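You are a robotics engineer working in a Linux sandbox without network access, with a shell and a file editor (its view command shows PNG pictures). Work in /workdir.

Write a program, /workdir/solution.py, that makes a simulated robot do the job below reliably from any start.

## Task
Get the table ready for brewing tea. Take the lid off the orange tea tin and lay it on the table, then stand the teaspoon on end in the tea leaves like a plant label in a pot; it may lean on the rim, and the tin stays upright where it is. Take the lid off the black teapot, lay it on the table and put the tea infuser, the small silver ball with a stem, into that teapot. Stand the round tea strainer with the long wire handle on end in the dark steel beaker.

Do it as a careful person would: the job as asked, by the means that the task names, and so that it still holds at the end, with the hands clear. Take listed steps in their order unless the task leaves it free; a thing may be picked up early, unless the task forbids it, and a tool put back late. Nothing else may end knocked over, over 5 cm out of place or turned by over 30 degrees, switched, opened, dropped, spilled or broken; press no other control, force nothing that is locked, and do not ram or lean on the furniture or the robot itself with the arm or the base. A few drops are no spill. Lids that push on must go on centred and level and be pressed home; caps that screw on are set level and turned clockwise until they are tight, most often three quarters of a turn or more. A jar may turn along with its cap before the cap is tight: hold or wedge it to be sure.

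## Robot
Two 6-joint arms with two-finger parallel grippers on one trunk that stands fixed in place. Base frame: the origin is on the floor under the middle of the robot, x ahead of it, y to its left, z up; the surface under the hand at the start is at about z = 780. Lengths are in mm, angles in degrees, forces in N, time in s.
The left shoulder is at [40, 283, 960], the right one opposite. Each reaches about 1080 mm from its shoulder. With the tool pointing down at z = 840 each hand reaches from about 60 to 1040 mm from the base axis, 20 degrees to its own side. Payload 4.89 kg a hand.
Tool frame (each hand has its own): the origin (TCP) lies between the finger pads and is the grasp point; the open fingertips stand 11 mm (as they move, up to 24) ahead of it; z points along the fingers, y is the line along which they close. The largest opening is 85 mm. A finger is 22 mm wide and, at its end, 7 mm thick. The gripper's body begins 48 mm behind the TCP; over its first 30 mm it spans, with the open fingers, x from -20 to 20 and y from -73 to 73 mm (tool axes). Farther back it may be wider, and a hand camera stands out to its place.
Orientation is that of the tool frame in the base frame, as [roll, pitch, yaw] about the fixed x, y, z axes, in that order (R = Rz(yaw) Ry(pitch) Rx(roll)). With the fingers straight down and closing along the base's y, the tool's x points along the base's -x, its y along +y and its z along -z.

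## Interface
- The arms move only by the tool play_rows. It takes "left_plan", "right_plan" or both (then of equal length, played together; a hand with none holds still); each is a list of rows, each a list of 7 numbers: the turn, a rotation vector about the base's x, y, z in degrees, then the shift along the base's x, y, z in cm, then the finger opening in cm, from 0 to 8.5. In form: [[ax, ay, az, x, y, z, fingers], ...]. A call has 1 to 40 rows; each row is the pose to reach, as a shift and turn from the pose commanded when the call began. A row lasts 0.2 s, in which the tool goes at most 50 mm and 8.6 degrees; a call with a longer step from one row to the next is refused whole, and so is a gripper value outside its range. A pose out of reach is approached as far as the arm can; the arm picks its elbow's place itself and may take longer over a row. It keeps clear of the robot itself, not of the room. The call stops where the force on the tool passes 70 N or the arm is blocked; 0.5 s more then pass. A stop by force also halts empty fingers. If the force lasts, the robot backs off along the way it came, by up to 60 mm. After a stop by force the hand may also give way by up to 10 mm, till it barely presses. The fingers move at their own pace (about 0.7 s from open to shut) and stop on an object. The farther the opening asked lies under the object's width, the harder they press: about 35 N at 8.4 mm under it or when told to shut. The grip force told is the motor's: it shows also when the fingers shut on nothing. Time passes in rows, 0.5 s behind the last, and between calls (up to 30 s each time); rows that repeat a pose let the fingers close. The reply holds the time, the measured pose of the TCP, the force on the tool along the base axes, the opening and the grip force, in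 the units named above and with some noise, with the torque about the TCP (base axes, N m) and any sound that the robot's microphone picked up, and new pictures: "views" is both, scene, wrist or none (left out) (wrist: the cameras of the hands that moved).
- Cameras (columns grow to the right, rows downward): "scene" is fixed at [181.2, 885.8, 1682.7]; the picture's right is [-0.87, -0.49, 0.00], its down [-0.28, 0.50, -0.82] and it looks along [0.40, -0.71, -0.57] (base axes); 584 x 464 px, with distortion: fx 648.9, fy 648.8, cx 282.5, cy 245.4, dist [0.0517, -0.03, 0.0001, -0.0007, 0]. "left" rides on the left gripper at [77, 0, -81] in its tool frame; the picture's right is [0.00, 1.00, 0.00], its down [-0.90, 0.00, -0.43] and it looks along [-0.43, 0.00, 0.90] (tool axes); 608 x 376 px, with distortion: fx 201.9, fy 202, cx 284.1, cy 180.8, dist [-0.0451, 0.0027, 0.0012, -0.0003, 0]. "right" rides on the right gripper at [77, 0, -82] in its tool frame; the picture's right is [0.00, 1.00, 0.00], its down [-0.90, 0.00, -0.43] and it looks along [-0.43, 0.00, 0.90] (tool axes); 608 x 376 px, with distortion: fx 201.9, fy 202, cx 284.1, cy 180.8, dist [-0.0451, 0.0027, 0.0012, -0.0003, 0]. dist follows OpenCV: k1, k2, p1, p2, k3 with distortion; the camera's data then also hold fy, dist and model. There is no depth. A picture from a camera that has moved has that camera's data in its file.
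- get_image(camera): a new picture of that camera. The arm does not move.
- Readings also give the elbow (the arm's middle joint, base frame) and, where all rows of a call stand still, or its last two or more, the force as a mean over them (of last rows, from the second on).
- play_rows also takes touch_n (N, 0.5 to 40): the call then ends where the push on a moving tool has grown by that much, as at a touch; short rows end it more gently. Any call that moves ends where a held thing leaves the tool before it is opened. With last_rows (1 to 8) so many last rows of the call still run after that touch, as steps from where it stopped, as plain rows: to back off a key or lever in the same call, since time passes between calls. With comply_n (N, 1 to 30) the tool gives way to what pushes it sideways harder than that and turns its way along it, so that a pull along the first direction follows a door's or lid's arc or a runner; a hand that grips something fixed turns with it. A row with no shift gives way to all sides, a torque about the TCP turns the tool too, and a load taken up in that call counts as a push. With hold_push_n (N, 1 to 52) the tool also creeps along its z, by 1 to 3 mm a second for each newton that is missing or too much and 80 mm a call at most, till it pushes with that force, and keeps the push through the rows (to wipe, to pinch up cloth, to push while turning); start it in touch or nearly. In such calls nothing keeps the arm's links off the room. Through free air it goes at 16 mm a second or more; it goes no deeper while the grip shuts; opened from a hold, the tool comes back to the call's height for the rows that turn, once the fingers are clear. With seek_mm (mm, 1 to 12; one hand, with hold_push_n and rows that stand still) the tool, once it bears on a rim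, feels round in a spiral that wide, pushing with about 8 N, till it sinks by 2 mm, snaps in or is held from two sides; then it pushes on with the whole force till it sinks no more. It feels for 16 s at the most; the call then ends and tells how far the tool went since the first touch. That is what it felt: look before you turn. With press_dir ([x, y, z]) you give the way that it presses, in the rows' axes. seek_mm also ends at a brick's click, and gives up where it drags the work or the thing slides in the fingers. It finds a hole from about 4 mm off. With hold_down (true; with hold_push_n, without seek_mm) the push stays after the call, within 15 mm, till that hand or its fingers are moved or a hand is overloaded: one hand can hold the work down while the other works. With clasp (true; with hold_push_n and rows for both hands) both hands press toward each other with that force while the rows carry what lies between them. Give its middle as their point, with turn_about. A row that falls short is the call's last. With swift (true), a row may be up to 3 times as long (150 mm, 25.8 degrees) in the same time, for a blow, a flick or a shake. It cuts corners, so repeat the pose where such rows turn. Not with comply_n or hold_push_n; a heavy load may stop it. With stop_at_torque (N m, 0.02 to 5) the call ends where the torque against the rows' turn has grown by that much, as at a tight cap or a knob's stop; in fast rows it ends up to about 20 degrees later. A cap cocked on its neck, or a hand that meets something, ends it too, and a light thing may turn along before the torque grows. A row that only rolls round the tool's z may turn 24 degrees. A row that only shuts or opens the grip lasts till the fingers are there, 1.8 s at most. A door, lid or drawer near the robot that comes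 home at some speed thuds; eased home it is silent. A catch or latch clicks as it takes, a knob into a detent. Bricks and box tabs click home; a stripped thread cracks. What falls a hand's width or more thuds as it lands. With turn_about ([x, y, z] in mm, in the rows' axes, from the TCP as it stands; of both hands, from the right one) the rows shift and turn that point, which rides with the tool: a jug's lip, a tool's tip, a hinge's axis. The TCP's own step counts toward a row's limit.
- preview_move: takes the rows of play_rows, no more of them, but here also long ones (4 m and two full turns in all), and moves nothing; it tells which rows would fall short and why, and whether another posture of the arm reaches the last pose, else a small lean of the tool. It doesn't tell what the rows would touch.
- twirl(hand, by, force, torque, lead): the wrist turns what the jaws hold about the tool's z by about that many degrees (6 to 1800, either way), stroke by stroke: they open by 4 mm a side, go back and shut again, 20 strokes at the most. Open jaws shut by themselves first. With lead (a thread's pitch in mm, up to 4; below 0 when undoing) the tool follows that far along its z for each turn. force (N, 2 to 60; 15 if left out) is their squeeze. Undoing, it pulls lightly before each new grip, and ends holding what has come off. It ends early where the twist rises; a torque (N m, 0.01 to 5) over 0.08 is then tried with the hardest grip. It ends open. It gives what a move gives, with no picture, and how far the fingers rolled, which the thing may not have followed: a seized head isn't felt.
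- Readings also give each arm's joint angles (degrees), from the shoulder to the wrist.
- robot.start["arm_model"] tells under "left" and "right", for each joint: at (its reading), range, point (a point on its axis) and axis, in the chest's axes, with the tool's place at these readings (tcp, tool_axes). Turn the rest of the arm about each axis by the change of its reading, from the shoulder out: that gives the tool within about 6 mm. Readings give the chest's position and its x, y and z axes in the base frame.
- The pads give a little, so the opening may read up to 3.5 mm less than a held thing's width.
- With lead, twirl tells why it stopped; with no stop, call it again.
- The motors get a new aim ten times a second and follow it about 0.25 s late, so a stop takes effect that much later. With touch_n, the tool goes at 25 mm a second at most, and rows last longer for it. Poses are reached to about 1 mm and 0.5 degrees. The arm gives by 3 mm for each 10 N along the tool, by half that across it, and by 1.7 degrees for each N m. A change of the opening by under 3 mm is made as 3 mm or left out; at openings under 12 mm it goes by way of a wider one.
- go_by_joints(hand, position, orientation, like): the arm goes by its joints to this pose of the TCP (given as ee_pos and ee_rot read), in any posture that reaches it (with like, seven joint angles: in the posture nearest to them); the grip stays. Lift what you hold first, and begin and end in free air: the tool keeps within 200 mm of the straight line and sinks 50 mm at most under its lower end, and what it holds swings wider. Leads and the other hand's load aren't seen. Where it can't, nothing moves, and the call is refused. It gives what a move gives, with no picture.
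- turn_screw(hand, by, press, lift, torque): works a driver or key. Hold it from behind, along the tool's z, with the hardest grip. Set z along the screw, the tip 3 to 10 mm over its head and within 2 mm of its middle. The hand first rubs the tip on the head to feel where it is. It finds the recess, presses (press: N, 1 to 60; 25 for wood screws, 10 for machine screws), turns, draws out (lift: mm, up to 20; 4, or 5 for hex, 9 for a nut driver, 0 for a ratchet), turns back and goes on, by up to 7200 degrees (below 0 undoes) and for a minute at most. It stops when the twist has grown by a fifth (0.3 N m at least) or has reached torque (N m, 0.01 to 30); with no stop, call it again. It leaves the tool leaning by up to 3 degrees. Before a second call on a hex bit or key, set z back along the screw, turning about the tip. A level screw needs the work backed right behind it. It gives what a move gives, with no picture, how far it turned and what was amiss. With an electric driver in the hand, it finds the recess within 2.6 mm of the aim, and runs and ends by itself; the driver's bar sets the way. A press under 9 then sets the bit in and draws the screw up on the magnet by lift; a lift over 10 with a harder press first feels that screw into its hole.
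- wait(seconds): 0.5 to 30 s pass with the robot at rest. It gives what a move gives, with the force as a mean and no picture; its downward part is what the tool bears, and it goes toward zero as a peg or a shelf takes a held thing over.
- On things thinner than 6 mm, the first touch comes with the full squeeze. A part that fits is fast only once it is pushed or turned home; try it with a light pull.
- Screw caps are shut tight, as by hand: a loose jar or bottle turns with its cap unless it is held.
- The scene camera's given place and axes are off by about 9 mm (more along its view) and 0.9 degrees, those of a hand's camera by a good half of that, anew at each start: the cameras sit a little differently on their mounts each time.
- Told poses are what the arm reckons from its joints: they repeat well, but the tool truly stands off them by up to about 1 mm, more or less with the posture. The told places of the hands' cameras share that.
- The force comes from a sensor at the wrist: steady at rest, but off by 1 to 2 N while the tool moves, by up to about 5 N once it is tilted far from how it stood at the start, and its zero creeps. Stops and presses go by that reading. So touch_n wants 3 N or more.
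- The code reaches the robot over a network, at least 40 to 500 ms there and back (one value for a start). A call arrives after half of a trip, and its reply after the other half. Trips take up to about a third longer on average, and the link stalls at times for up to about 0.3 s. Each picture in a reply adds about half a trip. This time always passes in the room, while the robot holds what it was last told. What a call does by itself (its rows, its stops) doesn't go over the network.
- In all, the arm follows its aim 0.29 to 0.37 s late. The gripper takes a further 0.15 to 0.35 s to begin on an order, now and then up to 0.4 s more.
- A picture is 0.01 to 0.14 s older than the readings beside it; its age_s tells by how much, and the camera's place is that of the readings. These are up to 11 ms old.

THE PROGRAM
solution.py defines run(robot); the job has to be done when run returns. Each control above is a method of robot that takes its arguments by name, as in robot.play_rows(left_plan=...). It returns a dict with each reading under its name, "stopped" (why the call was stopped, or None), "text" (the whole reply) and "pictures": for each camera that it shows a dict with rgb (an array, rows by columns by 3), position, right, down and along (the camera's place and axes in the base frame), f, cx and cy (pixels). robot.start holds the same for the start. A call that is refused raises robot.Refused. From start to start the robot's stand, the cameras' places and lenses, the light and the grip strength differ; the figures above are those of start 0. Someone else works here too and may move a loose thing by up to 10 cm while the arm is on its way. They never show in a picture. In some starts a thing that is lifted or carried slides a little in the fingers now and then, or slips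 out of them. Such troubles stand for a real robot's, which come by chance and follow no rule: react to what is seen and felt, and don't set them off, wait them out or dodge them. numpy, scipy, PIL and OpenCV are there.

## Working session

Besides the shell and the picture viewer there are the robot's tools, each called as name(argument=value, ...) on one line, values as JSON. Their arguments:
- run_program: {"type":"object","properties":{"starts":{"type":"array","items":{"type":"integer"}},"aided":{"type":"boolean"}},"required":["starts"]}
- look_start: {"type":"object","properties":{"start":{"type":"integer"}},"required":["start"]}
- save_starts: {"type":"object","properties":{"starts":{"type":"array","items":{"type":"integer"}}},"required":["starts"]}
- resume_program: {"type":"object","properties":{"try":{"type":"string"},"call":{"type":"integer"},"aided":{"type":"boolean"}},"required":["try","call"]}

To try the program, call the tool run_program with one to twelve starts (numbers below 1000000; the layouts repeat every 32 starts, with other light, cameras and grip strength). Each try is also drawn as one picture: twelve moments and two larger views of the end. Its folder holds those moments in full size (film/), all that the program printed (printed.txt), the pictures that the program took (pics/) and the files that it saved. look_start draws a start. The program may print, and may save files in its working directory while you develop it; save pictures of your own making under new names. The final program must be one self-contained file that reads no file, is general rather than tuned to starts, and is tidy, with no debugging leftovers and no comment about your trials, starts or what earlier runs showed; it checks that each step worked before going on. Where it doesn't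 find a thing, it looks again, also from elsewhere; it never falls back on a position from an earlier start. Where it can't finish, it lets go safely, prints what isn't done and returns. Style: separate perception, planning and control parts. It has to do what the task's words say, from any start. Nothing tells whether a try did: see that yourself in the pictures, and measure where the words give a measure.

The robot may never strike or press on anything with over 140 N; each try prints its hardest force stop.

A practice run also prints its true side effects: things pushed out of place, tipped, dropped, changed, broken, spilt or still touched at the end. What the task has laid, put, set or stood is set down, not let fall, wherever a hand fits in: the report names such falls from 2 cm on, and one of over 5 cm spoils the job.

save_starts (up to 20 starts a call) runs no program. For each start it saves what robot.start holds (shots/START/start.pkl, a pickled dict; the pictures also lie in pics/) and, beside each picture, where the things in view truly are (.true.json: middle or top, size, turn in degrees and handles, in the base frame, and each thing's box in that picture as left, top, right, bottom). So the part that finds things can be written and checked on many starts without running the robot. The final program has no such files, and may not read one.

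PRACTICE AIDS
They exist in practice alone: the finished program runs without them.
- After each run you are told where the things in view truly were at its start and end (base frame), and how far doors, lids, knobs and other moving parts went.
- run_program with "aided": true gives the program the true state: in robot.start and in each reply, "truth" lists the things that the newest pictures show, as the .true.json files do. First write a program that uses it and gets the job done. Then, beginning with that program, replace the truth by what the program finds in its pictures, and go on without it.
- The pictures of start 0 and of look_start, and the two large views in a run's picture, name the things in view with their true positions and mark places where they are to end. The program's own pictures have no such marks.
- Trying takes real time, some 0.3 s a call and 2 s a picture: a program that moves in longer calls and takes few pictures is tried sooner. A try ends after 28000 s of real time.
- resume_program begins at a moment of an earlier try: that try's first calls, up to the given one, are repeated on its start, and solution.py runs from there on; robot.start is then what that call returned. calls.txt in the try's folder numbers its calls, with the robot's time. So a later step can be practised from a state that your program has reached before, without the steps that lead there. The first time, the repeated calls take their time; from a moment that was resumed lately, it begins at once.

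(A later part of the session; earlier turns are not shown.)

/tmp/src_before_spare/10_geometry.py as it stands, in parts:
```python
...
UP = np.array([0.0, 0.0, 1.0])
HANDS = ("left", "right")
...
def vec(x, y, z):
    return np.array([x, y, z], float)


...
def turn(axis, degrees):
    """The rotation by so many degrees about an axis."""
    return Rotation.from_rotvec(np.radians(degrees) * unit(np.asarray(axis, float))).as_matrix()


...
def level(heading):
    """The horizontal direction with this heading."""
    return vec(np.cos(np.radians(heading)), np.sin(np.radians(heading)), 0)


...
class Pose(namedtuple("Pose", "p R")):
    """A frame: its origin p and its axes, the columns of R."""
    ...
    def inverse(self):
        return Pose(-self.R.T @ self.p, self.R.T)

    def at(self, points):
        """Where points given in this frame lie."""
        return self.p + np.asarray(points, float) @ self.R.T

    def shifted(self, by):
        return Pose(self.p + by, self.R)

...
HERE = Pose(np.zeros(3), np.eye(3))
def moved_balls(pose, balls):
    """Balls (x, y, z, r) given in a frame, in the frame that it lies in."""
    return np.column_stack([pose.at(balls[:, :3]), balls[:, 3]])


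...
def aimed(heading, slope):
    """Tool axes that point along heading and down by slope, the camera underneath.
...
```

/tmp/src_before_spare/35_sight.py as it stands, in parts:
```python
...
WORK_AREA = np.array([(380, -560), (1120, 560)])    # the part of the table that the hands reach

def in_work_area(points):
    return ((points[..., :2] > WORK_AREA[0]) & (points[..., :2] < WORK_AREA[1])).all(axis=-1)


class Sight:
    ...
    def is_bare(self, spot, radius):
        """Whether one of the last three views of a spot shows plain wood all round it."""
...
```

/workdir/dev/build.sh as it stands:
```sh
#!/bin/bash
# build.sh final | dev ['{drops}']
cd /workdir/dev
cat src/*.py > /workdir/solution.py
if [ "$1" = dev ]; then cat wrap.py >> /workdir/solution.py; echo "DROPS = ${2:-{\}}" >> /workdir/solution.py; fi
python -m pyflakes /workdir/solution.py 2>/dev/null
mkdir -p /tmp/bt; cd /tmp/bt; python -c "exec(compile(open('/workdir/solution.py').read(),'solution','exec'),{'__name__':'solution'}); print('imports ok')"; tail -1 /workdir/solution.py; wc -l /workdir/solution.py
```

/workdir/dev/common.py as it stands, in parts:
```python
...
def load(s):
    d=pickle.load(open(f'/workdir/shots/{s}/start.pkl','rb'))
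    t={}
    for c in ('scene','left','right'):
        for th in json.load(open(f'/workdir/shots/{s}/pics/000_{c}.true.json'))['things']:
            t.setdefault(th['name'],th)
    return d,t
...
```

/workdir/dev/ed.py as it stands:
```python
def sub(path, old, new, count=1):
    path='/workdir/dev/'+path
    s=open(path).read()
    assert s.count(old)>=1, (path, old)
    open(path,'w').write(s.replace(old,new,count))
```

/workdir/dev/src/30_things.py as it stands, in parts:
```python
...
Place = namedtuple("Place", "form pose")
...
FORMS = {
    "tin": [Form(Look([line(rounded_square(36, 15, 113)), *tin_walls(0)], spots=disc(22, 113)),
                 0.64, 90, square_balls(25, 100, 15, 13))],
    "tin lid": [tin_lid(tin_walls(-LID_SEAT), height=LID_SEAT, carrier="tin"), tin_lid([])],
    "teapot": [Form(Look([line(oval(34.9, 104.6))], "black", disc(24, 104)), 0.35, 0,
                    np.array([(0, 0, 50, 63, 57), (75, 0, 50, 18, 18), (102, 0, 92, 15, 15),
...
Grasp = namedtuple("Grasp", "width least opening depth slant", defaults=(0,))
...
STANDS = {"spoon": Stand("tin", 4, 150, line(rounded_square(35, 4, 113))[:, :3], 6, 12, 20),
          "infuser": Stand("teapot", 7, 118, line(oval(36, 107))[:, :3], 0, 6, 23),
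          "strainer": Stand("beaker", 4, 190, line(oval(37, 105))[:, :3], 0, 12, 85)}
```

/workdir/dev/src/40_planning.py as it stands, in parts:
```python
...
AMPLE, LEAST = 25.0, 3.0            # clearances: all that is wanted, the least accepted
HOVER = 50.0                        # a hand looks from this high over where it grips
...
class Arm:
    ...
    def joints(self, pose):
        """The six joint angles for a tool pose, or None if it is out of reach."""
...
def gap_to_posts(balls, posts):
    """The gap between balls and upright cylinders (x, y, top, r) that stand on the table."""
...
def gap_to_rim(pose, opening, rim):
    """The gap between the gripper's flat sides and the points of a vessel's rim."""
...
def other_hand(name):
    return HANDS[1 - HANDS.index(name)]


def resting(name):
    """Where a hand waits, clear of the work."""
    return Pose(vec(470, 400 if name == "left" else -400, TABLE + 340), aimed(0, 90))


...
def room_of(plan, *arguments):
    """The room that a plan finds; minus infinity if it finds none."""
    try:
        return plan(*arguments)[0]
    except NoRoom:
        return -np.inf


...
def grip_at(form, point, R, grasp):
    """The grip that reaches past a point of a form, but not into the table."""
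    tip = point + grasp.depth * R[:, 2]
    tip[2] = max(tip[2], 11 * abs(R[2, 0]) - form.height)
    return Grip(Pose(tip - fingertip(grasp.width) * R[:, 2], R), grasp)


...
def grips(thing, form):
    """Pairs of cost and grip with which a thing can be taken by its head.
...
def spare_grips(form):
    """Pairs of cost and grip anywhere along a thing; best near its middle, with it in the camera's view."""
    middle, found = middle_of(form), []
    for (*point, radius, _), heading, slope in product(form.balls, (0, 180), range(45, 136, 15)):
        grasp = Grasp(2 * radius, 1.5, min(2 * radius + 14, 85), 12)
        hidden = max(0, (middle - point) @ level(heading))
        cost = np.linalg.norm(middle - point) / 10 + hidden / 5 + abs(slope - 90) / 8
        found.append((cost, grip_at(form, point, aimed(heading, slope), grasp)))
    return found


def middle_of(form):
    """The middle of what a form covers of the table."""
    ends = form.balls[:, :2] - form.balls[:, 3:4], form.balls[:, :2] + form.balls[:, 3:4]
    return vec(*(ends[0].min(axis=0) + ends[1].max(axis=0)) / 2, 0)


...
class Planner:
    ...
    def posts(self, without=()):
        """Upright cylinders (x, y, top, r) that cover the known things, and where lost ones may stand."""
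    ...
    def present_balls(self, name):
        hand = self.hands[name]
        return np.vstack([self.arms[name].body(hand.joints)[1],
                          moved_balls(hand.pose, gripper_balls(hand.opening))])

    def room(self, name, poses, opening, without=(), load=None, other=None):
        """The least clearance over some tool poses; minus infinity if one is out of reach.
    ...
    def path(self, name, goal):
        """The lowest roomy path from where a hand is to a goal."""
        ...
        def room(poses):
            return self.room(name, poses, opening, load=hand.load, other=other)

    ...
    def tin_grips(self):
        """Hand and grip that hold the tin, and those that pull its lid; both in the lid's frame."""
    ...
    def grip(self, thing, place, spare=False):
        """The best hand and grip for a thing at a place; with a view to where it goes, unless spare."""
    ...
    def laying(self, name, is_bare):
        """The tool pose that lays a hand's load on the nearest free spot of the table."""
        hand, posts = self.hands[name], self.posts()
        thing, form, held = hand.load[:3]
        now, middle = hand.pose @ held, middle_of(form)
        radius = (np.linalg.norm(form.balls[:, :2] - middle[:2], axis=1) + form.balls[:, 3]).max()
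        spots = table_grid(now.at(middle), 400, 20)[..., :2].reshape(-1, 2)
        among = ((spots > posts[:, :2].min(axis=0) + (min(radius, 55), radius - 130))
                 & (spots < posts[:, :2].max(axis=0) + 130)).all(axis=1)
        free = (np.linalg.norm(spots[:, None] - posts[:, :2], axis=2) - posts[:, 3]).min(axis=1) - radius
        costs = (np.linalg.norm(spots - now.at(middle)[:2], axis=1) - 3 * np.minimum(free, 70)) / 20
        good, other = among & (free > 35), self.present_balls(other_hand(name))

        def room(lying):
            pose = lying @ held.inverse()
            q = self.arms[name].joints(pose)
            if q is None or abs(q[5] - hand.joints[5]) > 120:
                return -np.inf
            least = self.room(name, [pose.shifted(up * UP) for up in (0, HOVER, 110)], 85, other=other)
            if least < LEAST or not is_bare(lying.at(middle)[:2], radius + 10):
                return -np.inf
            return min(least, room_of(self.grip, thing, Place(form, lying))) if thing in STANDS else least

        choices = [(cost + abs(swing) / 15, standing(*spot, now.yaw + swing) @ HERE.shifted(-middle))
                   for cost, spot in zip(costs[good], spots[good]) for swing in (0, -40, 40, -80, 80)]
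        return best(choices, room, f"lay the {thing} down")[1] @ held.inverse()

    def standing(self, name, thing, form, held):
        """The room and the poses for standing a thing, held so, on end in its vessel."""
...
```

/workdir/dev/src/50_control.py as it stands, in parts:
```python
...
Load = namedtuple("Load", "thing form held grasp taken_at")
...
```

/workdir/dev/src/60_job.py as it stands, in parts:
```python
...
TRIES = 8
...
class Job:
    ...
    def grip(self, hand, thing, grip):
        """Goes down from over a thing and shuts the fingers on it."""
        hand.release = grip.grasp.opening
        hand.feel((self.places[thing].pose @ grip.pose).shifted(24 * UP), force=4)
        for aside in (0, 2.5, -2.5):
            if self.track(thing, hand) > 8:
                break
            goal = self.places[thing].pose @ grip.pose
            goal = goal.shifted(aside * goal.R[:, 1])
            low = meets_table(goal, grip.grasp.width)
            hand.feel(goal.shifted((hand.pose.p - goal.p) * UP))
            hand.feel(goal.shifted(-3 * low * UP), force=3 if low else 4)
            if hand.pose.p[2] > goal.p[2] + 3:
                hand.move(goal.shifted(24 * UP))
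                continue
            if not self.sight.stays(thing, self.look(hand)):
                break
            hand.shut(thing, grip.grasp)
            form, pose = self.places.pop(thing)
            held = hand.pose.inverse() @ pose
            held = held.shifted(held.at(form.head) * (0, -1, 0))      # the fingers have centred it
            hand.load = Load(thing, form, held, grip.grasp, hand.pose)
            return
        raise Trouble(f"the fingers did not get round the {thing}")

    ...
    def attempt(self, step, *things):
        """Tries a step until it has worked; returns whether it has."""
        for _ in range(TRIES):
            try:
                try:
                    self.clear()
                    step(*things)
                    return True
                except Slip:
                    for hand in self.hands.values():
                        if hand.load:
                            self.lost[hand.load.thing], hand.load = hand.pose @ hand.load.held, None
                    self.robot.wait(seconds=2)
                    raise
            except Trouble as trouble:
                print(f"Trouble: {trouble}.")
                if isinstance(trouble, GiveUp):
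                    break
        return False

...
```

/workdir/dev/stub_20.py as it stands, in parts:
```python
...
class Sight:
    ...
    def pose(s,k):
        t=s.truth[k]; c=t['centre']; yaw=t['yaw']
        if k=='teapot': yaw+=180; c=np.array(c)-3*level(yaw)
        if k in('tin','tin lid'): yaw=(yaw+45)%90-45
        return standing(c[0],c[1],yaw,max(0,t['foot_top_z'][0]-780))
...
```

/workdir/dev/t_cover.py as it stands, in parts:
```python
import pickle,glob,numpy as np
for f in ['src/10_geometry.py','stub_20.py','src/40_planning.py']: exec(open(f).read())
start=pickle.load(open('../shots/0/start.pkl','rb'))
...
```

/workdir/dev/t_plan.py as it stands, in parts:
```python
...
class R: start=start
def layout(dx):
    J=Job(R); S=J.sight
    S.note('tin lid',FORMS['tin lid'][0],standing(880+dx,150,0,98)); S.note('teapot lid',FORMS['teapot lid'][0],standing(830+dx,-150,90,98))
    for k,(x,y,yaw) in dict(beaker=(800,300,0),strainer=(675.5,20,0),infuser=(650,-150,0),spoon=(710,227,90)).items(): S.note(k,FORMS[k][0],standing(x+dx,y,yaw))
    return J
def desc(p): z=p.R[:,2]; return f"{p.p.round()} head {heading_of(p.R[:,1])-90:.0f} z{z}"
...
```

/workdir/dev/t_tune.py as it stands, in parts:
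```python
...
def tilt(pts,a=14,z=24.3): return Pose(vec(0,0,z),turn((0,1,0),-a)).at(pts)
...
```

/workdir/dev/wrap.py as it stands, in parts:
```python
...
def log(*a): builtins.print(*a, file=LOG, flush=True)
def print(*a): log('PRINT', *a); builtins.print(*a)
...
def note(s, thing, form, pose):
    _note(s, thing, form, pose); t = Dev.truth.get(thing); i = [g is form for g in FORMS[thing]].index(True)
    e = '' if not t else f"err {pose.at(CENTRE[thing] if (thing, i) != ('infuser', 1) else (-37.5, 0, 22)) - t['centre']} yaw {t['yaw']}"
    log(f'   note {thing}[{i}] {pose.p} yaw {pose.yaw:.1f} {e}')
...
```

```bash
cd /workdir/dev; cat > t_mc.py <<'E'
from t_plan import *
import sys,collections
if len(sys.argv)<2:
  for dx in (0,-50,-100):
    J=layout(dx); (hn,h),(pn,p)=J.plan.tin_grips(); L=J.places['tin lid'].pose
    print(dx,hn,desc(L@h.pose),pn,desc(L@p.pose)); J.sight.note('tin lid',FORMS['tin lid'][1],standing(960+dx,300,40))
    for k in ('spoon','teapot lid','infuser','strainer'):
        t=time.time(); r0,(n,g)=J.plan.grip(k,J.places[k]); form,pose=J.places[k]; s=''
        if k in STANDS: r,w=J.plan.standing(n,k,form,g.pose.inverse()); s=f"room {r:.0f} {desc(w.down)} foot {(w.down@g.pose.inverse()).at(form.foot).round()} rimgap {gap_to_rim(w.down,STANDS[k].opening,J.places[STANDS[k].vessel].pose.at(STANDS[k].rim)):.1f}"
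        print('  ',k,n,round(r0),desc(pose@g.pose),s,round(time.time()-t,2))
        if k=='teapot lid': J.sight.note(k,FORMS[k][1],standing(710+dx,-280))
  sys.exit()
k,fi,N=sys.argv[1],int(sys.argv[2]),int(sys.argv[3]); rng=np.random.default_rng(0); C=collections.Counter(); form=FORMS[k][fi]; tm=[]
while sum(C.values())<N:
    dx=rng.choice([0,-50,-100]); J=layout(dx); J.sight.note('tin lid',FORMS['tin lid'][1],standing(960+dx,300,40))
    if k!='spoon': J.sight.note('teapot lid',FORMS['teapot lid'][1],standing(710+dx,-280)); J.places['spoon']=Place(FORMS['spoon'][0],Pose(vec(880+dx,150,807),turn((0,1,0),75)))
    if k=='strainer': J.places['infuser']=Place(FORMS['infuser'][0],standing(830+dx,-150,0,7))
    a=J.places[k].pose.at(middle_of(J.places[k].form)); b=J.places[STANDS[k].vessel].pose.p
    c=a+(b-a)*rng.uniform(0,1)+rng.normal(0,45,3); pose=standing(*c[:2],rng.uniform(-180,180))@HERE.shifted(-middle_of(form))
    del J.places[k]; J.places[k]=Place(form,pose)
    if gap_to_posts(moved_balls(pose,form.balls),J.plan.posts(without=(k,)))<-4: continue
    t=time.time()
    if room_of(J.plan.grip,k,J.places[k])>=LEAST: C['plain']+=1; continue
    try: r,(n,g)=J.plan.grip(k,J.places[k],True)
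    except NoRoom: C['none']+=1; print('none',dx,pose.p.round(),round(pose.yaw)); continue
    h=J.hands[n]; h.pose=(pose@g.pose).shifted(HOVER*UP); h.joints=J.plan.arms[n].joints(h.pose); h.load=Load(k,form,g.pose.inverse(),g.grasp,None); del J.places[k]
    o=J.hands[other_hand(n)]; o.pose=resting(o.name); o.joints=J.plan.arms[o.name].joints(o.pose)
    try: q=J.plan.laying(n,lambda *a:True)@h.load.held; J.plan.path(n,(q@g.pose).shifted(35*UP)); C['spare']+=1; s=f'-> {q.at(middle_of(form)).round()} {q.yaw:.0f}'
    except NoRoom as e: C['nolay']+=1; s=str(e)
    if len(tm)<6 or '->' not in s: print(dx,pose.p.round(),round(pose.yaw),n,round(r),g.pose.at((0,0,24)).round(),g.pose.R[:,2].round(1),s,round(time.time()-t,1))
    tm.append(time.time()-t)
print(k,fi,dict(C),'max t',max(tm,default=0))
E
python t_mc.py; (python t_mc.py spoon 0 100; python t_mc.py strainer 0 60) > /tmp/a.txt & (python t_mc.py infuser 1 80; python t_mc.py strainer 1 60) > /tmp/b.txt; wait; cat /tmp/a.txt /tmp/b.txt
```

```text
0 right [862. 150. 830.] head 0 z[ 0.74  0.   -0.67] left [880. 150. 888.] head -180 z[-0.  0. -1.]
   spoon left 22 [710. 143. 806.] head -90 z[ 0.    0.62 -0.79] room 22 [883. 149. 896.] head -18 z[ 0.57 -0.19 -0.8 ] foot [874. 152. 788.] rimgap 4.3 0.23
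   teapot lid right 124 [ 830. -150.  925.] head -0 z[ 0. -0. -1.]  0.01
   infuser right 25 [ 650. -150.  887.] head 0 z[ 0.  0. -1.] room 25 [ 830. -150.  886.] head 19 z[ 0.  0. -1.] foot [ 830. -150.  779.] rimgap 5.4 0.03
   strainer left 25 [683.  20. 819.] head 0 z[-0.54  0.   -0.84] room 25 [750. 308. 916.] head -9 z[ 0.87 -0.14 -0.47] foot [800. 300. 776.] rimgap 19.1 0.03
-50 right [812. 150. 830.] head 0 z[ 0.74  0.   -0.67] left [830. 150. 888.] head -180 z[-0.  0. -1.]
   spoon left 22 [660. 143. 806.] head -90 z[ 0.    0.62 -0.79] room 22 [833. 149. 896.] head -19 z[ 0.57 -0.2  -0.8 ] foot [824. 152. 788.] rimgap 4.3 0.18
   teapot lid right 124 [ 780. -150.  925.] head -0 z[ 0. -0. -1.]  0.01
   infuser right 25 [ 600. -150.  887.] head 0 z[ 0.  0. -1.] room 25 [ 780. -150.  886.] head 21 z[ 0.  0. -1.] foot [ 780. -150.  779.] rimgap 5.4 0.03
   strainer left 25 [633.  20. 819.] head 0 z[-0.54  0.   -0.84] room 25 [700. 309. 916.] head -10 z[ 0.87 -0.15 -0.47] foot [750. 300. 776.] rimgap 19.1 0.02
-100 right [762. 150. 830.] head 0 z[ 0.74  0.   -0.67] left [780. 150. 888.] head -180 z[-0.  0. -1.]
   spoon left 22 [610. 143. 806.] head -90 z[ 0.    0.62 -0.79] room 22 [783. 149. 896.] head -21 z[ 0.56 -0.21 -0.8 ] foot [774. 152. 788.] rimgap 4.2 0.16
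   teapot lid right 124 [ 730. -150.  925.] head -0 z[ 0. -0. -1.]  0.01
   infuser right 25 [ 550. -150.  887.] head 0 z[ 0.  0. -1.] room 25 [ 730. -150.  886.] head 22 z[ 0.  0. -1.] foot [ 730. -150.  779.] rimgap 5.4 0.02
   strainer left 25 [583.  20. 819.] head 0 z[-0.54  0.   -0.84] room 25 [651. 309. 916.] head -11 z[ 0.87 -0.16 -0.47] foot [700. 300. 776.] rimgap 19.1 0.02
0 [787. 178. 780.] -135 left 28 [2. 0. 5.] [-0.5 -0.  -0.9] -> [601. 211. 780.] -135 9.1
-100 [804. 282. 780.] 120 left 6 [-87.   0.   6.] [-0.5  0.  -0.9] -> [767. 462. 780.] 120 1.2
-100 [756.  73. 780.] 154 left 21 [-50.  -0.   3.] [ 0.3 -0.  -1. ] -> [539. 193. 780.] 154 2.8
0 [712. 264. 780.] 162 left 24 [5. 0. 3.] [-0.3 -0.  -1. ] -> [637. 209. 780.] 162 2.3
none -100 [716. 234. 780.] 165
-100 [734. 201. 780.] 73 left 22 [-103.   -0.    6.] [ 0.5 -0.  -0.9] -> [561. 196. 780.] 73 1.5
none -100 [722. 105. 780.] -83
-100 [598. 228. 780.] 165 left 31 [-45.   0.   6.] [-0.5  0.  -0.9] -> [523. 216. 780.] 165 4.3
none 0 [999.  73. 780.] -9
none 0 [931.  65. 780.] -91
spoon 0 {'plain': 57, 'spare': 39, 'none': 4} max t 13.926040172576904
-100 [636. 238. 780.] 131 left 19 [-72.   0.   7.] [-0.  0. -1.] -> [646. 464. 780.] 131 0.3
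-50 [653. 299. 780.] 82 left 27 [-57.   0.  11.] [-0.  0. -1.] -> [827. 454. 780.] 82 0.7
-50 [741. 102. 780.] -47 left 24 [-43.   0.  14.] [ 0.  0. -1.] there is no room to lay the strainer down 0.1
-50 [752. 158. 780.] -66 left 12 [-43.   0.  14.] [ 0.  0. -1.] -> [814. 460. 780.] -66 1.1
-100 [721. 228. 780.] 22 left 29 [-54.   0.  11.] [ 0.3  0.  -1. ] there is no room to lay the strainer down 0.9
-50 [737. 177. 780.] 37 left 40 [-43.   0.  14.] [ 0.  0. -1.] there is no room to lay the strainer down 0.2
strainer 0 {'plain': 52, 'spare': 5, 'nolay': 3} max t 1.1261296272277832
none 0 [ 740. -128.  780.] -135
-100 [ 577. -112.  780.] -58 right 32 [-40.   0.  11.] [-0.  0. -1.] -> [ 518. -122.  780.] -58 4.6
0 [667. -57. 780.] 162 right 30 [-60.   0.  12.] [-0.  0. -1.] -> [ 601. -148.  780.] 162 9.8
0 [ 636. -168.  780.] -176 right 47 [-40.   0.  11.] [-0.  0. -1.] -> [ 612. -146.  780.] -176 16.8
-100 [550. -99. 780.] 165 right 47 [-40.   0.  11.] [-0.  0. -1.] -> [ 505. -129.  780.] 165 16.9
-100 [ 565. -167.  780.] 173 right 28 [-40.   0.  11.] [-0.  0. -1.] -> [ 501. -151.  780.] 173 10.5
none 0 [ 725. -111.  780.] -114
-100 [ 595. -143.  780.] 73 right 28 [-40.   0.  11.] [ 0.  0. -1.] -> [ 525. -137.  780.] 73 1.9
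none -100 [ 638. -108.  780.] 94
none 0 [ 735. -192.  780.] 149
none -100 [655. -66. 780.] -140
infuser 1 {'none': 5, 'spare': 28, 'plain': 47} max t 16.85424828529358
-100 [636. 239. 780.] 131 left 19 [-41.  -0.   3.] [ 0.3 -0.  -1. ] -> [646. 464. 780.] 131 0.3
-50 [654. 300. 780.] 82 left 27 [-59.   0.   0.] [-0.  0. -1.] there is no room to lay the strainer down 0.2
-50 [741. 101. 780.] -47 left 37 [-41.   0.   3.] [ 0.3  0.  -1. ] there is no room to lay the strainer down 0.2
-50 [752. 157. 780.] -66 left 9 [-59.   0.   0.] [-0.  0. -1.] -> [814. 460. 780.] -66 0.5
-100 [722. 229. 780.] 22 left 29 [-56.   0.   3.] [ 0.3  0.  -1. ] there is no room to lay the strainer down 0.9
-50 [737. 178. 780.] 37 left 36 [-44.   0.   0.] [ 0.  0. -1.] there is no room to lay the strainer down 0.2
strainer 1 {'plain': 53, 'spare': 3, 'nolay': 4} max t 0.8668007850646973
```

```bash
cd /workdir/dev; python - <<'E'
from ed import sub
p='src/40_planning.py'; s='src/35_sight.py'
sub(s,'''def in_work_area(points):
    return ((points[..., :2] > WORK_AREA[0]) & (points[..., :2] < WORK_AREA[1])).all(axis=-1)
''','''def in_work_area(points, margin=0.0):
    flat = points[..., :2]
    return ((flat > WORK_AREA[0] + margin) & (flat < WORK_AREA[1] - margin)).all(axis=-1)
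''')
sub(p,'''        among = ((spots > posts[:, :2].min(axis=0) + (min(radius, 55), radius - 130))
                 & (spots < posts[:, :2].max(axis=0) + 130)).all(axis=1)
''','')
sub(p,'''        good, other = among & (free > 35), self.present_balls(other_hand(name))
''','''        good, other = in_work_area(spots, radius + 10) & (free > 35), self.present_balls(other_hand(name))
        again = min(grips(thing, form), key=lambda pair: pair[0])[1]
''')
sub(p,'''            if least < LEAST or not is_bare(lying.at(middle)[:2], radius + 10):
                return -np.inf
            return min(least, room_of(self.grip, thing, Place(form, lying))) if thing in STANDS else least
''','''            if thing in STANDS:      # it has to be taken again, by its head
                poses = [(lying @ again.pose).shifted(up * UP) for up in (0, HOVER)]
                if max(self.room(taker, poses, again.grasp.opening) for taker in HANDS) < 15:
                    return -np.inf
            return least if least >= LEAST and is_bare(lying.at(middle)[:2], radius + 10) else -np.inf
''')
sub(p,'''    for (*point, radius, _), heading, slope in product(form.balls, (0, 180), range(45, 136, 15)):
        grasp = Grasp(2 * radius, 1.5, min(2 * radius + 14, 85), 12)
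        hidden = max(0, (middle - point) @ level(heading))
        cost = np.linalg.norm(middle - point) / 10 + hidden / 5 + abs(slope - 90) / 8
        found.append((cost, grip_at(form, point, aimed(heading, slope), grasp)))
''','''    for (*point, radius, _), heading, askew, slope in product(form.balls, (0, 180), (0, -30, 30),
                                                              range(45, 136, 15)):
        grasp = Grasp(2 * radius, 1.5, min(2 * radius + 14 + abs(askew) / 3, 85), 12)
        hidden = max(0, (middle - point) @ level(heading))
        cost = np.linalg.norm(middle - point) / 10 + hidden / 5 + abs(slope - 90) / 8 + abs(askew) / 2
        found.append((cost, grip_at(form, point, aimed(heading + askew, slope), grasp)))
''')
E
(python t_mc.py spoon 0 100; python t_mc.py strainer 0 60) > /tmp/a.txt & (python t_mc.py infuser 1 80; python t_mc.py strainer 1 60) > /tmp/b.txt; wait; cat /tmp/a.txt /tmp/b.txt | grep -v -- "->"
```

```text
none -100 [716. 234. 780.] 165
none 0 [999.  73. 780.] -9
spoon 0 {'plain': 57, 'spare': 41, 'none': 2} max t 1.540250301361084
strainer 0 {'plain': 52, 'spare': 8} max t 0.5898096561431885
infuser 1 {'spare': 33, 'plain': 47} max t 2.5613625049591064
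strainer 1 {'plain': 53, 'spare': 7} max t 0.5803720951080322
```

```bash
cd /workdir/dev; python - <<'E'
from ed import sub
j='src/60_job.py'
sub(j,'held.shifted(held.at(form.head) * (0, -1, 0))      #','held.shifted(held.at(grip.pose.p) * (0, -1, 0))      #')
sub(j,'''        """Tries a step until it has worked; returns whether it has."""
        for _ in range(TRIES):
''','''        """Tries a step until it has worked; returns whether it has."""
        last = None
        for _ in range(TRIES):
''')
sub(j,'''                if isinstance(trouble, GiveUp):
                    break
''','''                if isinstance(trouble, GiveUp) or (isinstance(trouble, NoRoom) and str(trouble) == last):
                    break
                last = str(trouble)
''')
E
./build.sh dev '{"spoon":30,"infuser":25,"strainer":30,"tin lid":30,"teapot lid":25}'
cat > sum.sh <<'E'
#!/bin/bash
# sum.sh run : condensed story of a run
grep -E "DROPS|INJECT|TRUTH|PRINT|find|stands|lay/set_down/feel" /workdir/runs/$1/log.txt | grep -v "reach 480" | sed -E 's/ z \[[^]]*\]//; s/ cpu.*//; s/\{.name.*centre.: (\[[^]]*\]).*tilt.: ([0-9]+).*/\1 tilt \2/; s/ e \[.*//; s/\.0//g' | awk '{k=$0} k==p{n++;next} {if(n)print "      x" n+1; n=0; p=k; print}' | cut -c1-120
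E
chmod +x sum.sh
```

```text
imports ok
DROPS = {"spoon":30,"infuser":25,"strainer":30,"tin lid":30,"teapot lid":25}
1667 /workdir/solution.py
```

run_program(starts=[26,27,34,38,40,41,42,43,44,45], aided=true)

```text
start 26: the program ran to its end; ended at 453 s after 242 calls; force stops 0; side effects: teaspoon was dropped, not set down; tea tin/cap was dropped, not set down; teapot lid was let fall 4 cm into its place; picture: runs/021_start26/film.png
truly, at the start (base frame, mm): tea strainer middle [580.0, 20.0, 804.0], turned 0.0 degrees; beaker top [750.0, 300.0, 784.0], turned -90.0 degrees; tea tin middle [830.0, 150.0, 836.0], turned -90.0 degrees; teaspoon middle [660.0, 180.0, 787.0], turned 90.0 degrees; tea tin top [830.0, 150.0, 784.0], turned -90.0 degrees; teapot lid middle [780.0, -150.0, 896.0], turned -90.0 degrees; slab table guest end top [870.0, 0.0, 780.0], turned -90.0 degrees; tea infuser middle [600.0, -150.0, 835.0], turned -90.0 degrees; dark teapot middle [780.0, -147.0, 833.0], turned -90.0 degrees; steel beaker middle [750.0, 300.0, 833.0], turned -90.0 degrees; lid middle [830.0, 150.0, 887.0], turned -90.0 degrees
truly, at the end (base frame, mm): tea strainer middle [733.0, 303.0, 869.0], turned 168.0 degrees; beaker top [750.0, 300.0, 784.0], turned -90.0 degrees; tea tin middle [830.0, 151.0, 836.0], turned -90.0 degrees; teaspoon middle [842.0, 139.0, 848.0], turned 121.0 degrees; tea tin top [830.0, 151.0, 784.0], turned -90.0 degrees; teapot lid middle [811.0, -166.0, 902.0], turned -87.0 degrees; slab table guest end top [870.0, 0.0, 780.0], turned -90.0 degrees; tea infuser middle [600.0, -150.0, 835.0], turned -90.0 degrees; guest teapot top [780.0, -150.0, 787.0], turned -90.0 degrees; steel beaker middle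 [750.0, 300.0, 833.0], turned -90.0 degrees
Trouble: the tin lid slipped out of the fingers.
Trouble: the spoon slipped out of the fingers.
Trouble: the teapot lid slipped out of the fingers.
Trouble: the fingers did not shut on the teapot lid as they should.
Trouble: the fingers did not shut on the teapot lid as they should.
Trouble: the fingers did not shut on the teapot lid as they should.
Trouble: the fingers did not shut on the teapot lid as they should.
Trouble: the fingers did not shut on the teapot lid as they should.
Trouble: the fingers did not shut on the teapot lid as they should.
Trouble: the fingers did not shut on the teapot lid as they should.
Not done: take the lid off the teapot; put the infuser into the teapot.

start 27: the program ran to its end; ended at 384 s after 212 calls; force stops 0; side effects: none; picture: runs/021_start27/film.png
truly, at the start (base frame, mm): tea strainer middle [580.0, 20.0, 804.0], turned 0.0 degrees; beaker top [750.0, 300.0, 784.0], turned -90.0 degrees; tea tin middle [830.0, 150.0, 836.0], turned -90.0 degrees; teaspoon middle [660.0, 180.0, 787.0], turned 90.0 degrees; teapot lid middle [780.0, -150.0, 896.0], turned -90.0 degrees; slab table guest end top [870.0, 0.0, 780.0], turned -90.0 degrees; tea infuser middle [600.0, -150.0, 835.0], turned -90.0 degrees; steel beaker middle [750.0, 300.0, 833.0], turned -90.0 degrees; lid middle [830.0, 150.0, 887.0], turned -90.0 degrees
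truly, at the end (base frame, mm): tea strainer middle [753.0, 317.0, 869.0], turned 82.0 degrees; beaker top [750.0, 300.0, 784.0], turned -90.0 degrees; tea tin middle [831.0, 149.0, 836.0], turned -89.0 degrees; teaspoon middle [852.0, 143.0, 851.0], turned 164.0 degrees; tea tin top [831.0, 149.0, 784.0], turned -89.0 degrees; teapot lid middle [660.0, -269.0, 798.0], turned -90.0 degrees; slab table guest end top [870.0, 0.0, 780.0], turned -90.0 degrees; tea infuser middle [780.0, -149.0, 842.0], turned -69.0 degrees; steel beaker middle [750.0, 300.0, 833.0], turned -90.0 degrees
Trouble: the tin lid slipped out of the fingers.
Trouble: the spoon slipped out of the fingers.
Trouble: the strainer slipped out of the fingers.
The table is ready for brewing tea.

start 34: the program ran to its end; ended at 377 s after 191 calls; force stops 0; side effects: none; picture: runs/021_start34/film.png
truly, at the start (base frame, mm): tea strainer middle [580.0, 20.0, 804.0], turned 0.0 degrees; beaker top [750.0, 300.0, 784.0], turned -90.0 degrees; tea tin middle [830.0, 150.0, 836.0], turned -90.0 degrees; teaspoon middle [660.0, 180.0, 787.0], turned 90.0 degrees; tea tin top [830.0, 150.0, 784.0], turned -90.0 degrees; teapot lid middle [780.0, -150.0, 896.0], turned -90.0 degrees; slab table guest end top [870.0, 0.0, 780.0], turned -90.0 degrees; tea infuser middle [600.0, -150.0, 835.0], turned -90.0 degrees; guest teapot top [780.0, -150.0, 787.0], turned -90.0 degrees; steel beaker middle [750.0, 300.0, 833.0], turned -90.0 degrees; dark teapot middle [780.0, -147.0, 833.0], turned -90.0 degrees; lid middle [830.0, 150.0, 887.0], turned -90.0 degrees
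truly, at the end (base frame, mm): tea strainer middle [731.0, 304.0, 869.0], turned 167.0 degrees; beaker top [750.0, 300.0, 784.0], turned -90.0 degrees; tea tin middle [830.0, 150.0, 836.0], turned -90.0 degrees; teaspoon middle [842.0, 142.0, 856.0], turned 145.0 degrees; tea tin top [830.0, 150.0, 784.0], turned -90.0 degrees; teapot lid middle [660.0, -269.0, 798.0], turned -90.0 degrees; slab table guest end top [870.0, 0.0, 780.0], turned -90.0 degrees; tea infuser middle [780.0, -150.0, 842.0], turned -82.0 degrees; guest teapot top [780.0, -150.0, 787.0], turned -90.0 degrees; steel beaker middle [750.0, 300.0, 833.0], turned -90.0 degrees
Trouble: the tin lid slipped out of the fingers.
Trouble: the right hand stopped on its way: stopped in row 4 (left hand): the held thing left the tool; the commanded pose is now the measured one.
Trouble: the spoon slipped out of the fingers.
Trouble: the infuser slipped out of the fingers.
The table is ready for brewing tea.

start 38: the program ran to its end; ended at 416 s after 222 calls; force stops 0; side effects: none; picture: runs/021_start38/film.png
truly, at the start (base frame, mm): tea strainer middle [630.0, 20.0, 804.0], turned 0.0 degrees; beaker top [800.0, 300.0, 784.0], turned -90.0 degrees; tea tin middle [880.0, 150.0, 836.0], turned -90.0 degrees; teaspoon middle [710.0, 180.0, 787.0], turned 90.0 degrees; teapot lid middle [830.0, -150.0, 896.0], turned -90.0 degrees; slab table guest end top [920.0, 0.0, 780.0], turned -90.0 degrees; tea infuser middle [650.0, -150.0, 835.0], turned -90.0 degrees; steel beaker middle [800.0, 300.0, 833.0], turned -90.0 degrees; lid middle [880.0, 150.0, 887.0], turned -90.0 degrees
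truly, at the end (base frame, mm): tea strainer middle [783.0, 301.0, 869.0], turned 175.0 degrees; beaker top [800.0, 300.0, 784.0], turned -90.0 degrees; tea tin middle [877.0, 146.0, 836.0], turned -85.0 degrees; teaspoon middle [888.0, 134.0, 848.0], turned 144.0 degrees; tea tin top [877.0, 146.0, 784.0], turned -85.0 degrees; teapot lid middle [729.0, -350.0, 798.0], turned -90.0 degrees; slab table guest end top [920.0, 0.0, 780.0], turned -90.0 degrees; tea infuser middle [830.0, -150.0, 842.0], turned -71.0 degrees; guest teapot top [830.0, -150.0, 787.0], turned -90.0 degrees
Trouble: there is no room to take the spoon.
Trouble: the spoon slipped out of the fingers.
Trouble: the teapot lid slipped out of the fingers.
Trouble: the strainer slipped out of the fingers.
The table is ready for brewing tea.

start 40: the program ran to its end; ended at 329 s after 156 calls; force stops 0; side effects: tea tin/cap is still touched; picture: runs/021_start40/film.png
truly, at the start (base frame, mm): tea strainer middle [580.0, 20.0, 804.0], turned 0.0 degrees; beaker top [750.0, 300.0, 784.0], turned -90.0 degrees; tea tin middle [830.0, 150.0, 836.0], turned -90.0 degrees; teaspoon middle [660.0, 180.0, 787.0], turned 90.0 degrees; teapot lid middle [780.0, -150.0, 896.0], turned -90.0 degrees; slab table guest end top [870.0, 0.0, 780.0], turned -90.0 degrees; tea infuser middle [600.0, -150.0, 835.0], turned -90.0 degrees; steel beaker middle [750.0, 300.0, 833.0], turned -90.0 degrees; lid middle [830.0, 150.0, 887.0], turned -90.0 degrees; dark teapot middle [780.0, -147.0, 833.0], turned -90.0 degrees
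truly, at the end (base frame, mm): tea strainer middle [580.0, 20.0, 804.0], turned 0.0 degrees; beaker top [750.0, 300.0, 784.0], turned -90.0 degrees; tea tin middle [831.0, 148.0, 911.0], turned -90.0 degrees; teaspoon middle [660.0, 180.0, 787.0], turned 90.0 degrees; tea tin top [831.0, 148.0, 859.0], turned -90.0 degrees; teapot lid middle [780.0, -150.0, 896.0], turned -90.0 degrees; slab table guest end top [870.0, 0.0, 780.0], turned -90.0 degrees; tea infuser middle [600.0, -150.0, 835.0], turned -90.0 degrees; lid middle [831.0, 149.0, 963.0], turned -90.0 degrees; steel beaker middle [750.0, 300.0, 833.0], turned -90.0 degrees; dark teapot middle [780.0, -147.0, 833.0], turned -90.0 degrees
Trouble: the tin lid slipped out of the fingers.
Trouble: the left hand stopped on its way: it fell short.
Trouble: the left hand stopped on its way: it fell short.
Trouble: the tin lid met no table where it was to lie.
Trouble: the tin lid met no table where it was to lie.
Trouble: the tin lid met no table where it was to lie.
Trouble: the tin lid met no table where it was to lie.
Trouble: the tin lid met no table where it was to lie.
Trouble: the tin lid met no table where it was to lie.
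Trouble: the tin lid met no table where it was to lie.
Trouble: the tin lid met no table where it was to lie.
Trouble: the tin lid met no table where it was to lie.
Trouble: the tin lid met no table where it was to lie.
Trouble: the tin lid met no table where it was to lie.
Trouble: the tin lid met no table where it was to lie.
Trouble: the tin lid met no table where it was to lie.
Trouble: the tin lid met no table where it was to lie.
Trouble: the tin lid met no table where it was to lie.
Trouble: the tin lid met no table where it was to lie.
Trouble: the tin lid met no table where it was to lie.
Trouble: the tin lid met no table where it was to lie.
Trouble: the tin lid met no table where it was to lie.
Trouble: the tin lid met no table where it was to lie.
Trouble: the tin lid met no table where it was to lie.
Trouble: the tin lid met no table where it was to lie.
Trouble: the tin lid met no table where it was to lie.
Trouble: the tin lid met no table where it was to lie.
Trouble: the tin lid met no table where it was to lie.
Trouble: the tin lid met no table where it was to lie.
Trouble: the tin lid met no table where it was to lie.
Trouble: the tin lid met no table where it was to lie.
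Trouble: the tin lid met no table where it was to lie.
Not done: take the lid off the tin; stand the teaspoon in the tin; take the lid off the teapot; put the infuser into the teapot; stand the strainer in the beaker.

start 41: the program ran to its end; ended at 391 s after 212 calls; force stops 0; side effects: none; picture: runs/021_start41/film.png
truly, at the start (base frame, mm): tea strainer middle [630.0, 20.0, 804.0], turned 0.0 degrees; beaker top [800.0, 300.0, 784.0], turned -90.0 degrees; tea tin middle [880.0, 150.0, 836.0], turned -90.0 degrees; teaspoon middle [710.0, 180.0, 787.0], turned 90.0 degrees; teapot lid middle [830.0, -150.0, 896.0], turned -90.0 degrees; slab table guest end top [920.0, 0.0, 780.0], turned -90.0 degrees; tea infuser middle [650.0, -150.0, 835.0], turned -90.0 degrees
truly, at the end (base frame, mm): tea strainer middle [826.0, 297.0, 876.0], turned -8.0 degrees; beaker top [800.0, 300.0, 784.0], turned -90.0 degrees; tea tin middle [881.0, 147.0, 836.0], turned -90.0 degrees; teaspoon middle [896.0, 144.0, 849.0], turned 165.0 degrees; tea tin top [881.0, 147.0, 784.0], turned -90.0 degrees; teapot lid middle [730.0, -330.0, 798.0], turned -90.0 degrees; slab table guest end top [920.0, 0.0, 780.0], turned -90.0 degrees; tea infuser middle [830.0, -150.0, 842.0], turned -71.0 degrees
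Trouble: the tin lid slipped out of the fingers.
Trouble: the spoon slipped out of the fingers.
Trouble: the strainer slipped out of the fingers.
The table is ready for brewing tea.

start 42: the program ran to its end; ended at 499 s after 224 calls; force stops 0; side effects: none; picture: runs/021_start42/film.png
truly, at the start (base frame, mm): tea strainer middle [530.0, 20.0, 804.0], turned 0.0 degrees; beaker top [700.0, 300.0, 784.0], turned -90.0 degrees; tea tin middle [780.0, 150.0, 836.0], turned -90.0 degrees; teaspoon middle [610.0, 180.0, 787.0], turned 90.0 degrees; teapot lid middle [730.0, -150.0, 896.0], turned -90.0 degrees; slab table guest end top [820.0, 0.0, 780.0], turned -90.0 degrees; tea infuser middle [550.0, -150.0, 835.0], turned -90.0 degrees; steel beaker middle [700.0, 300.0, 833.0], turned -90.0 degrees; lid middle [780.0, 150.0, 887.0], turned -90.0 degrees; dark teapot middle [730.0, -147.0, 833.0], turned -90.0 degrees
truly, at the end (base frame, mm): tea strainer middle [654.0, 284.0, 887.0], turned 21.0 degrees; beaker top [698.0, 301.0, 784.0], turned -93.0 degrees; tea tin middle [780.0, 149.0, 836.0], turned -90.0 degrees; teaspoon middle [795.0, 134.0, 855.0], turned 149.0 degrees; tea tin top [780.0, 149.0, 784.0], turned -90.0 degrees; teapot lid middle [870.0, -51.0, 798.0], turned -90.0 degrees; slab table guest end top [820.0, 0.0, 780.0], turned -90.0 degrees; tea infuser middle [730.0, -150.0, 842.0], turned -68.0 degrees; steel beaker middle [698.0, 301.0, 833.0], turned -93.0 degrees
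Trouble: the tin lid slipped out of the fingers.
Trouble: the spoon slipped out of the fingers.
Trouble: the strainer slipped out of the fingers.
Trouble: the strainer is nowhere to be seen.
Not done: stand the strainer in the beaker.

start 43: the program ran to its end; ended at 413 s after 214 calls; force stops 0; side effects: none; picture: runs/021_start43/film.png
truly, at the start (base frame, mm): tea strainer middle [580.0, 20.0, 804.0], turned 0.0 degrees; beaker top [750.0, 300.0, 784.0], turned -90.0 degrees; tea tin middle [830.0, 150.0, 836.0], turned -90.0 degrees; teaspoon middle [660.0, 180.0, 787.0], turned 90.0 degrees; tea tin top [830.0, 150.0, 784.0], turned -90.0 degrees; teapot lid middle [780.0, -150.0, 896.0], turned -90.0 degrees; slab table guest end top [870.0, 0.0, 780.0], turned -90.0 degrees; tea infuser middle [600.0, -150.0, 835.0], turned -90.0 degrees; dark teapot middle [780.0, -147.0, 833.0], turned -90.0 degrees
truly, at the end (base frame, mm): tea strainer middle [731.0, 304.0, 869.0], turned 165.0 degrees; beaker top [750.0, 300.0, 784.0], turned -90.0 degrees; tea tin middle [831.0, 153.0, 836.0], turned -89.0 degrees; teaspoon middle [843.0, 148.0, 850.0], turned 153.0 degrees; tea tin top [831.0, 153.0, 784.0], turned -89.0 degrees; teapot lid middle [920.0, -228.0, 798.0], turned -85.0 degrees; slab table guest end top [870.0, 0.0, 780.0], turned -90.0 degrees; tea infuser middle [780.0, -150.0, 842.0], turned -69.0 degrees; guest teapot top [780.0, -150.0, 787.0], turned -90.0 degrees; steel beaker middle [750.0, 300.0, 833.0], turned -90.0 degrees
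Trouble: the tin lid slipped out of the fingers.
Trouble: the spoon slipped out of the fingers.
Trouble: the fingers did not get round the spoon.
Trouble: the strainer slipped out of the fingers.
The table is ready for brewing tea.

start 44: the program ran to its end; ended at 486 s after 251 calls; force stops 0; side effects: none; picture: runs/021_start44/film.png
truly, at the start (base frame, mm): tea strainer middle [630.0, 20.0, 804.0], turned 0.0 degrees; beaker top [800.0, 300.0, 784.0], turned -90.0 degrees; tea tin middle [880.0, 150.0, 836.0], turned -90.0 degrees; teaspoon middle [710.0, 180.0, 787.0], turned 90.0 degrees; tea tin top [880.0, 150.0, 784.0], turned -90.0 degrees; teapot lid middle [830.0, -150.0, 896.0], turned -90.0 degrees; tea infuser middle [650.0, -150.0, 835.0], turned -90.0 degrees; dark teapot middle [830.0, -147.0, 833.0], turned -90.0 degrees; steel beaker middle [800.0, 300.0, 833.0], turned -90.0 degrees; lid middle [880.0, 150.0, 887.0], turned -90.0 degrees
truly, at the end (base frame, mm): tea strainer middle [783.0, 301.0, 869.0], turned 172.0 degrees; beaker top [800.0, 300.0, 784.0], turned -90.0 degrees; tea tin middle [880.0, 149.0, 836.0], turned -90.0 degrees; teaspoon middle [897.0, 147.0, 850.0], turned 174.0 degrees; tea tin top [880.0, 149.0, 784.0], turned -90.0 degrees; teapot lid middle [714.0, -297.0, 798.0], turned -90.0 degrees; slab table guest end top [920.0, 0.0, 780.0], turned -90.0 degrees; tea infuser middle [820.0, -153.0, 842.0], turned 29.0 degrees; guest teapot top [830.0, -150.0, 787.0], turned -90.0 degrees
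Trouble: the tin lid slipped out of the fingers.
Trouble: the spoon is not where it was.
Trouble: the spoon slipped out of the fingers.
Trouble: the teapot lid slipped out of the fingers.
Trouble: the infuser slipped out of the fingers.
Trouble: the infuser slipped out of the fingers.
The table is ready for brewing tea.

start 45: the program ran to its end; ended at 401 s after 216 calls; force stops 0; side effects: none; picture: runs/021_start45/film.png
truly, at the start (base frame, mm): tea strainer middle [530.0, 20.0, 804.0], turned 0.0 degrees; beaker top [700.0, 300.0, 784.0], turned -90.0 degrees; tea tin middle [780.0, 150.0, 836.0], turned -90.0 degrees; teaspoon middle [610.0, 180.0, 787.0], turned 90.0 degrees; teapot lid middle [730.0, -150.0, 896.0], turned -90.0 degrees; slab table guest end top [820.0, 0.0, 780.0], turned -90.0 degrees; tea infuser middle [550.0, -150.0, 835.0], turned -90.0 degrees; steel beaker middle [700.0, 300.0, 833.0], turned -90.0 degrees; lid middle [780.0, 150.0, 887.0], turned -90.0 degrees; dark teapot middle [730.0, -147.0, 833.0], turned -90.0 degrees
truly, at the end (base frame, mm): tea strainer middle [725.0, 297.0, 876.0], turned -9.0 degrees; beaker top [700.0, 300.0, 784.0], turned -90.0 degrees; tea tin middle [780.0, 150.0, 836.0], turned -90.0 degrees; teaspoon middle [796.0, 136.0, 851.0], turned 126.0 degrees; tea tin top [780.0, 150.0, 784.0], turned -90.0 degrees; teapot lid middle [905.0, -149.0, 798.0], turned -97.0 degrees; slab table guest end top [820.0, 0.0, 780.0], turned -90.0 degrees; tea infuser middle [730.0, -151.0, 842.0], turned -63.0 degrees; steel beaker middle [700.0, 300.0, 833.0], turned -90.0 degrees
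Trouble: the spoon slipped out of the fingers.
Trouble: the teapot lid slipped out of the fingers.
Trouble: the fingers did not get round the teapot lid.
Trouble: the strainer slipped out of the fingers.
The table is ready for brewing tea.
```

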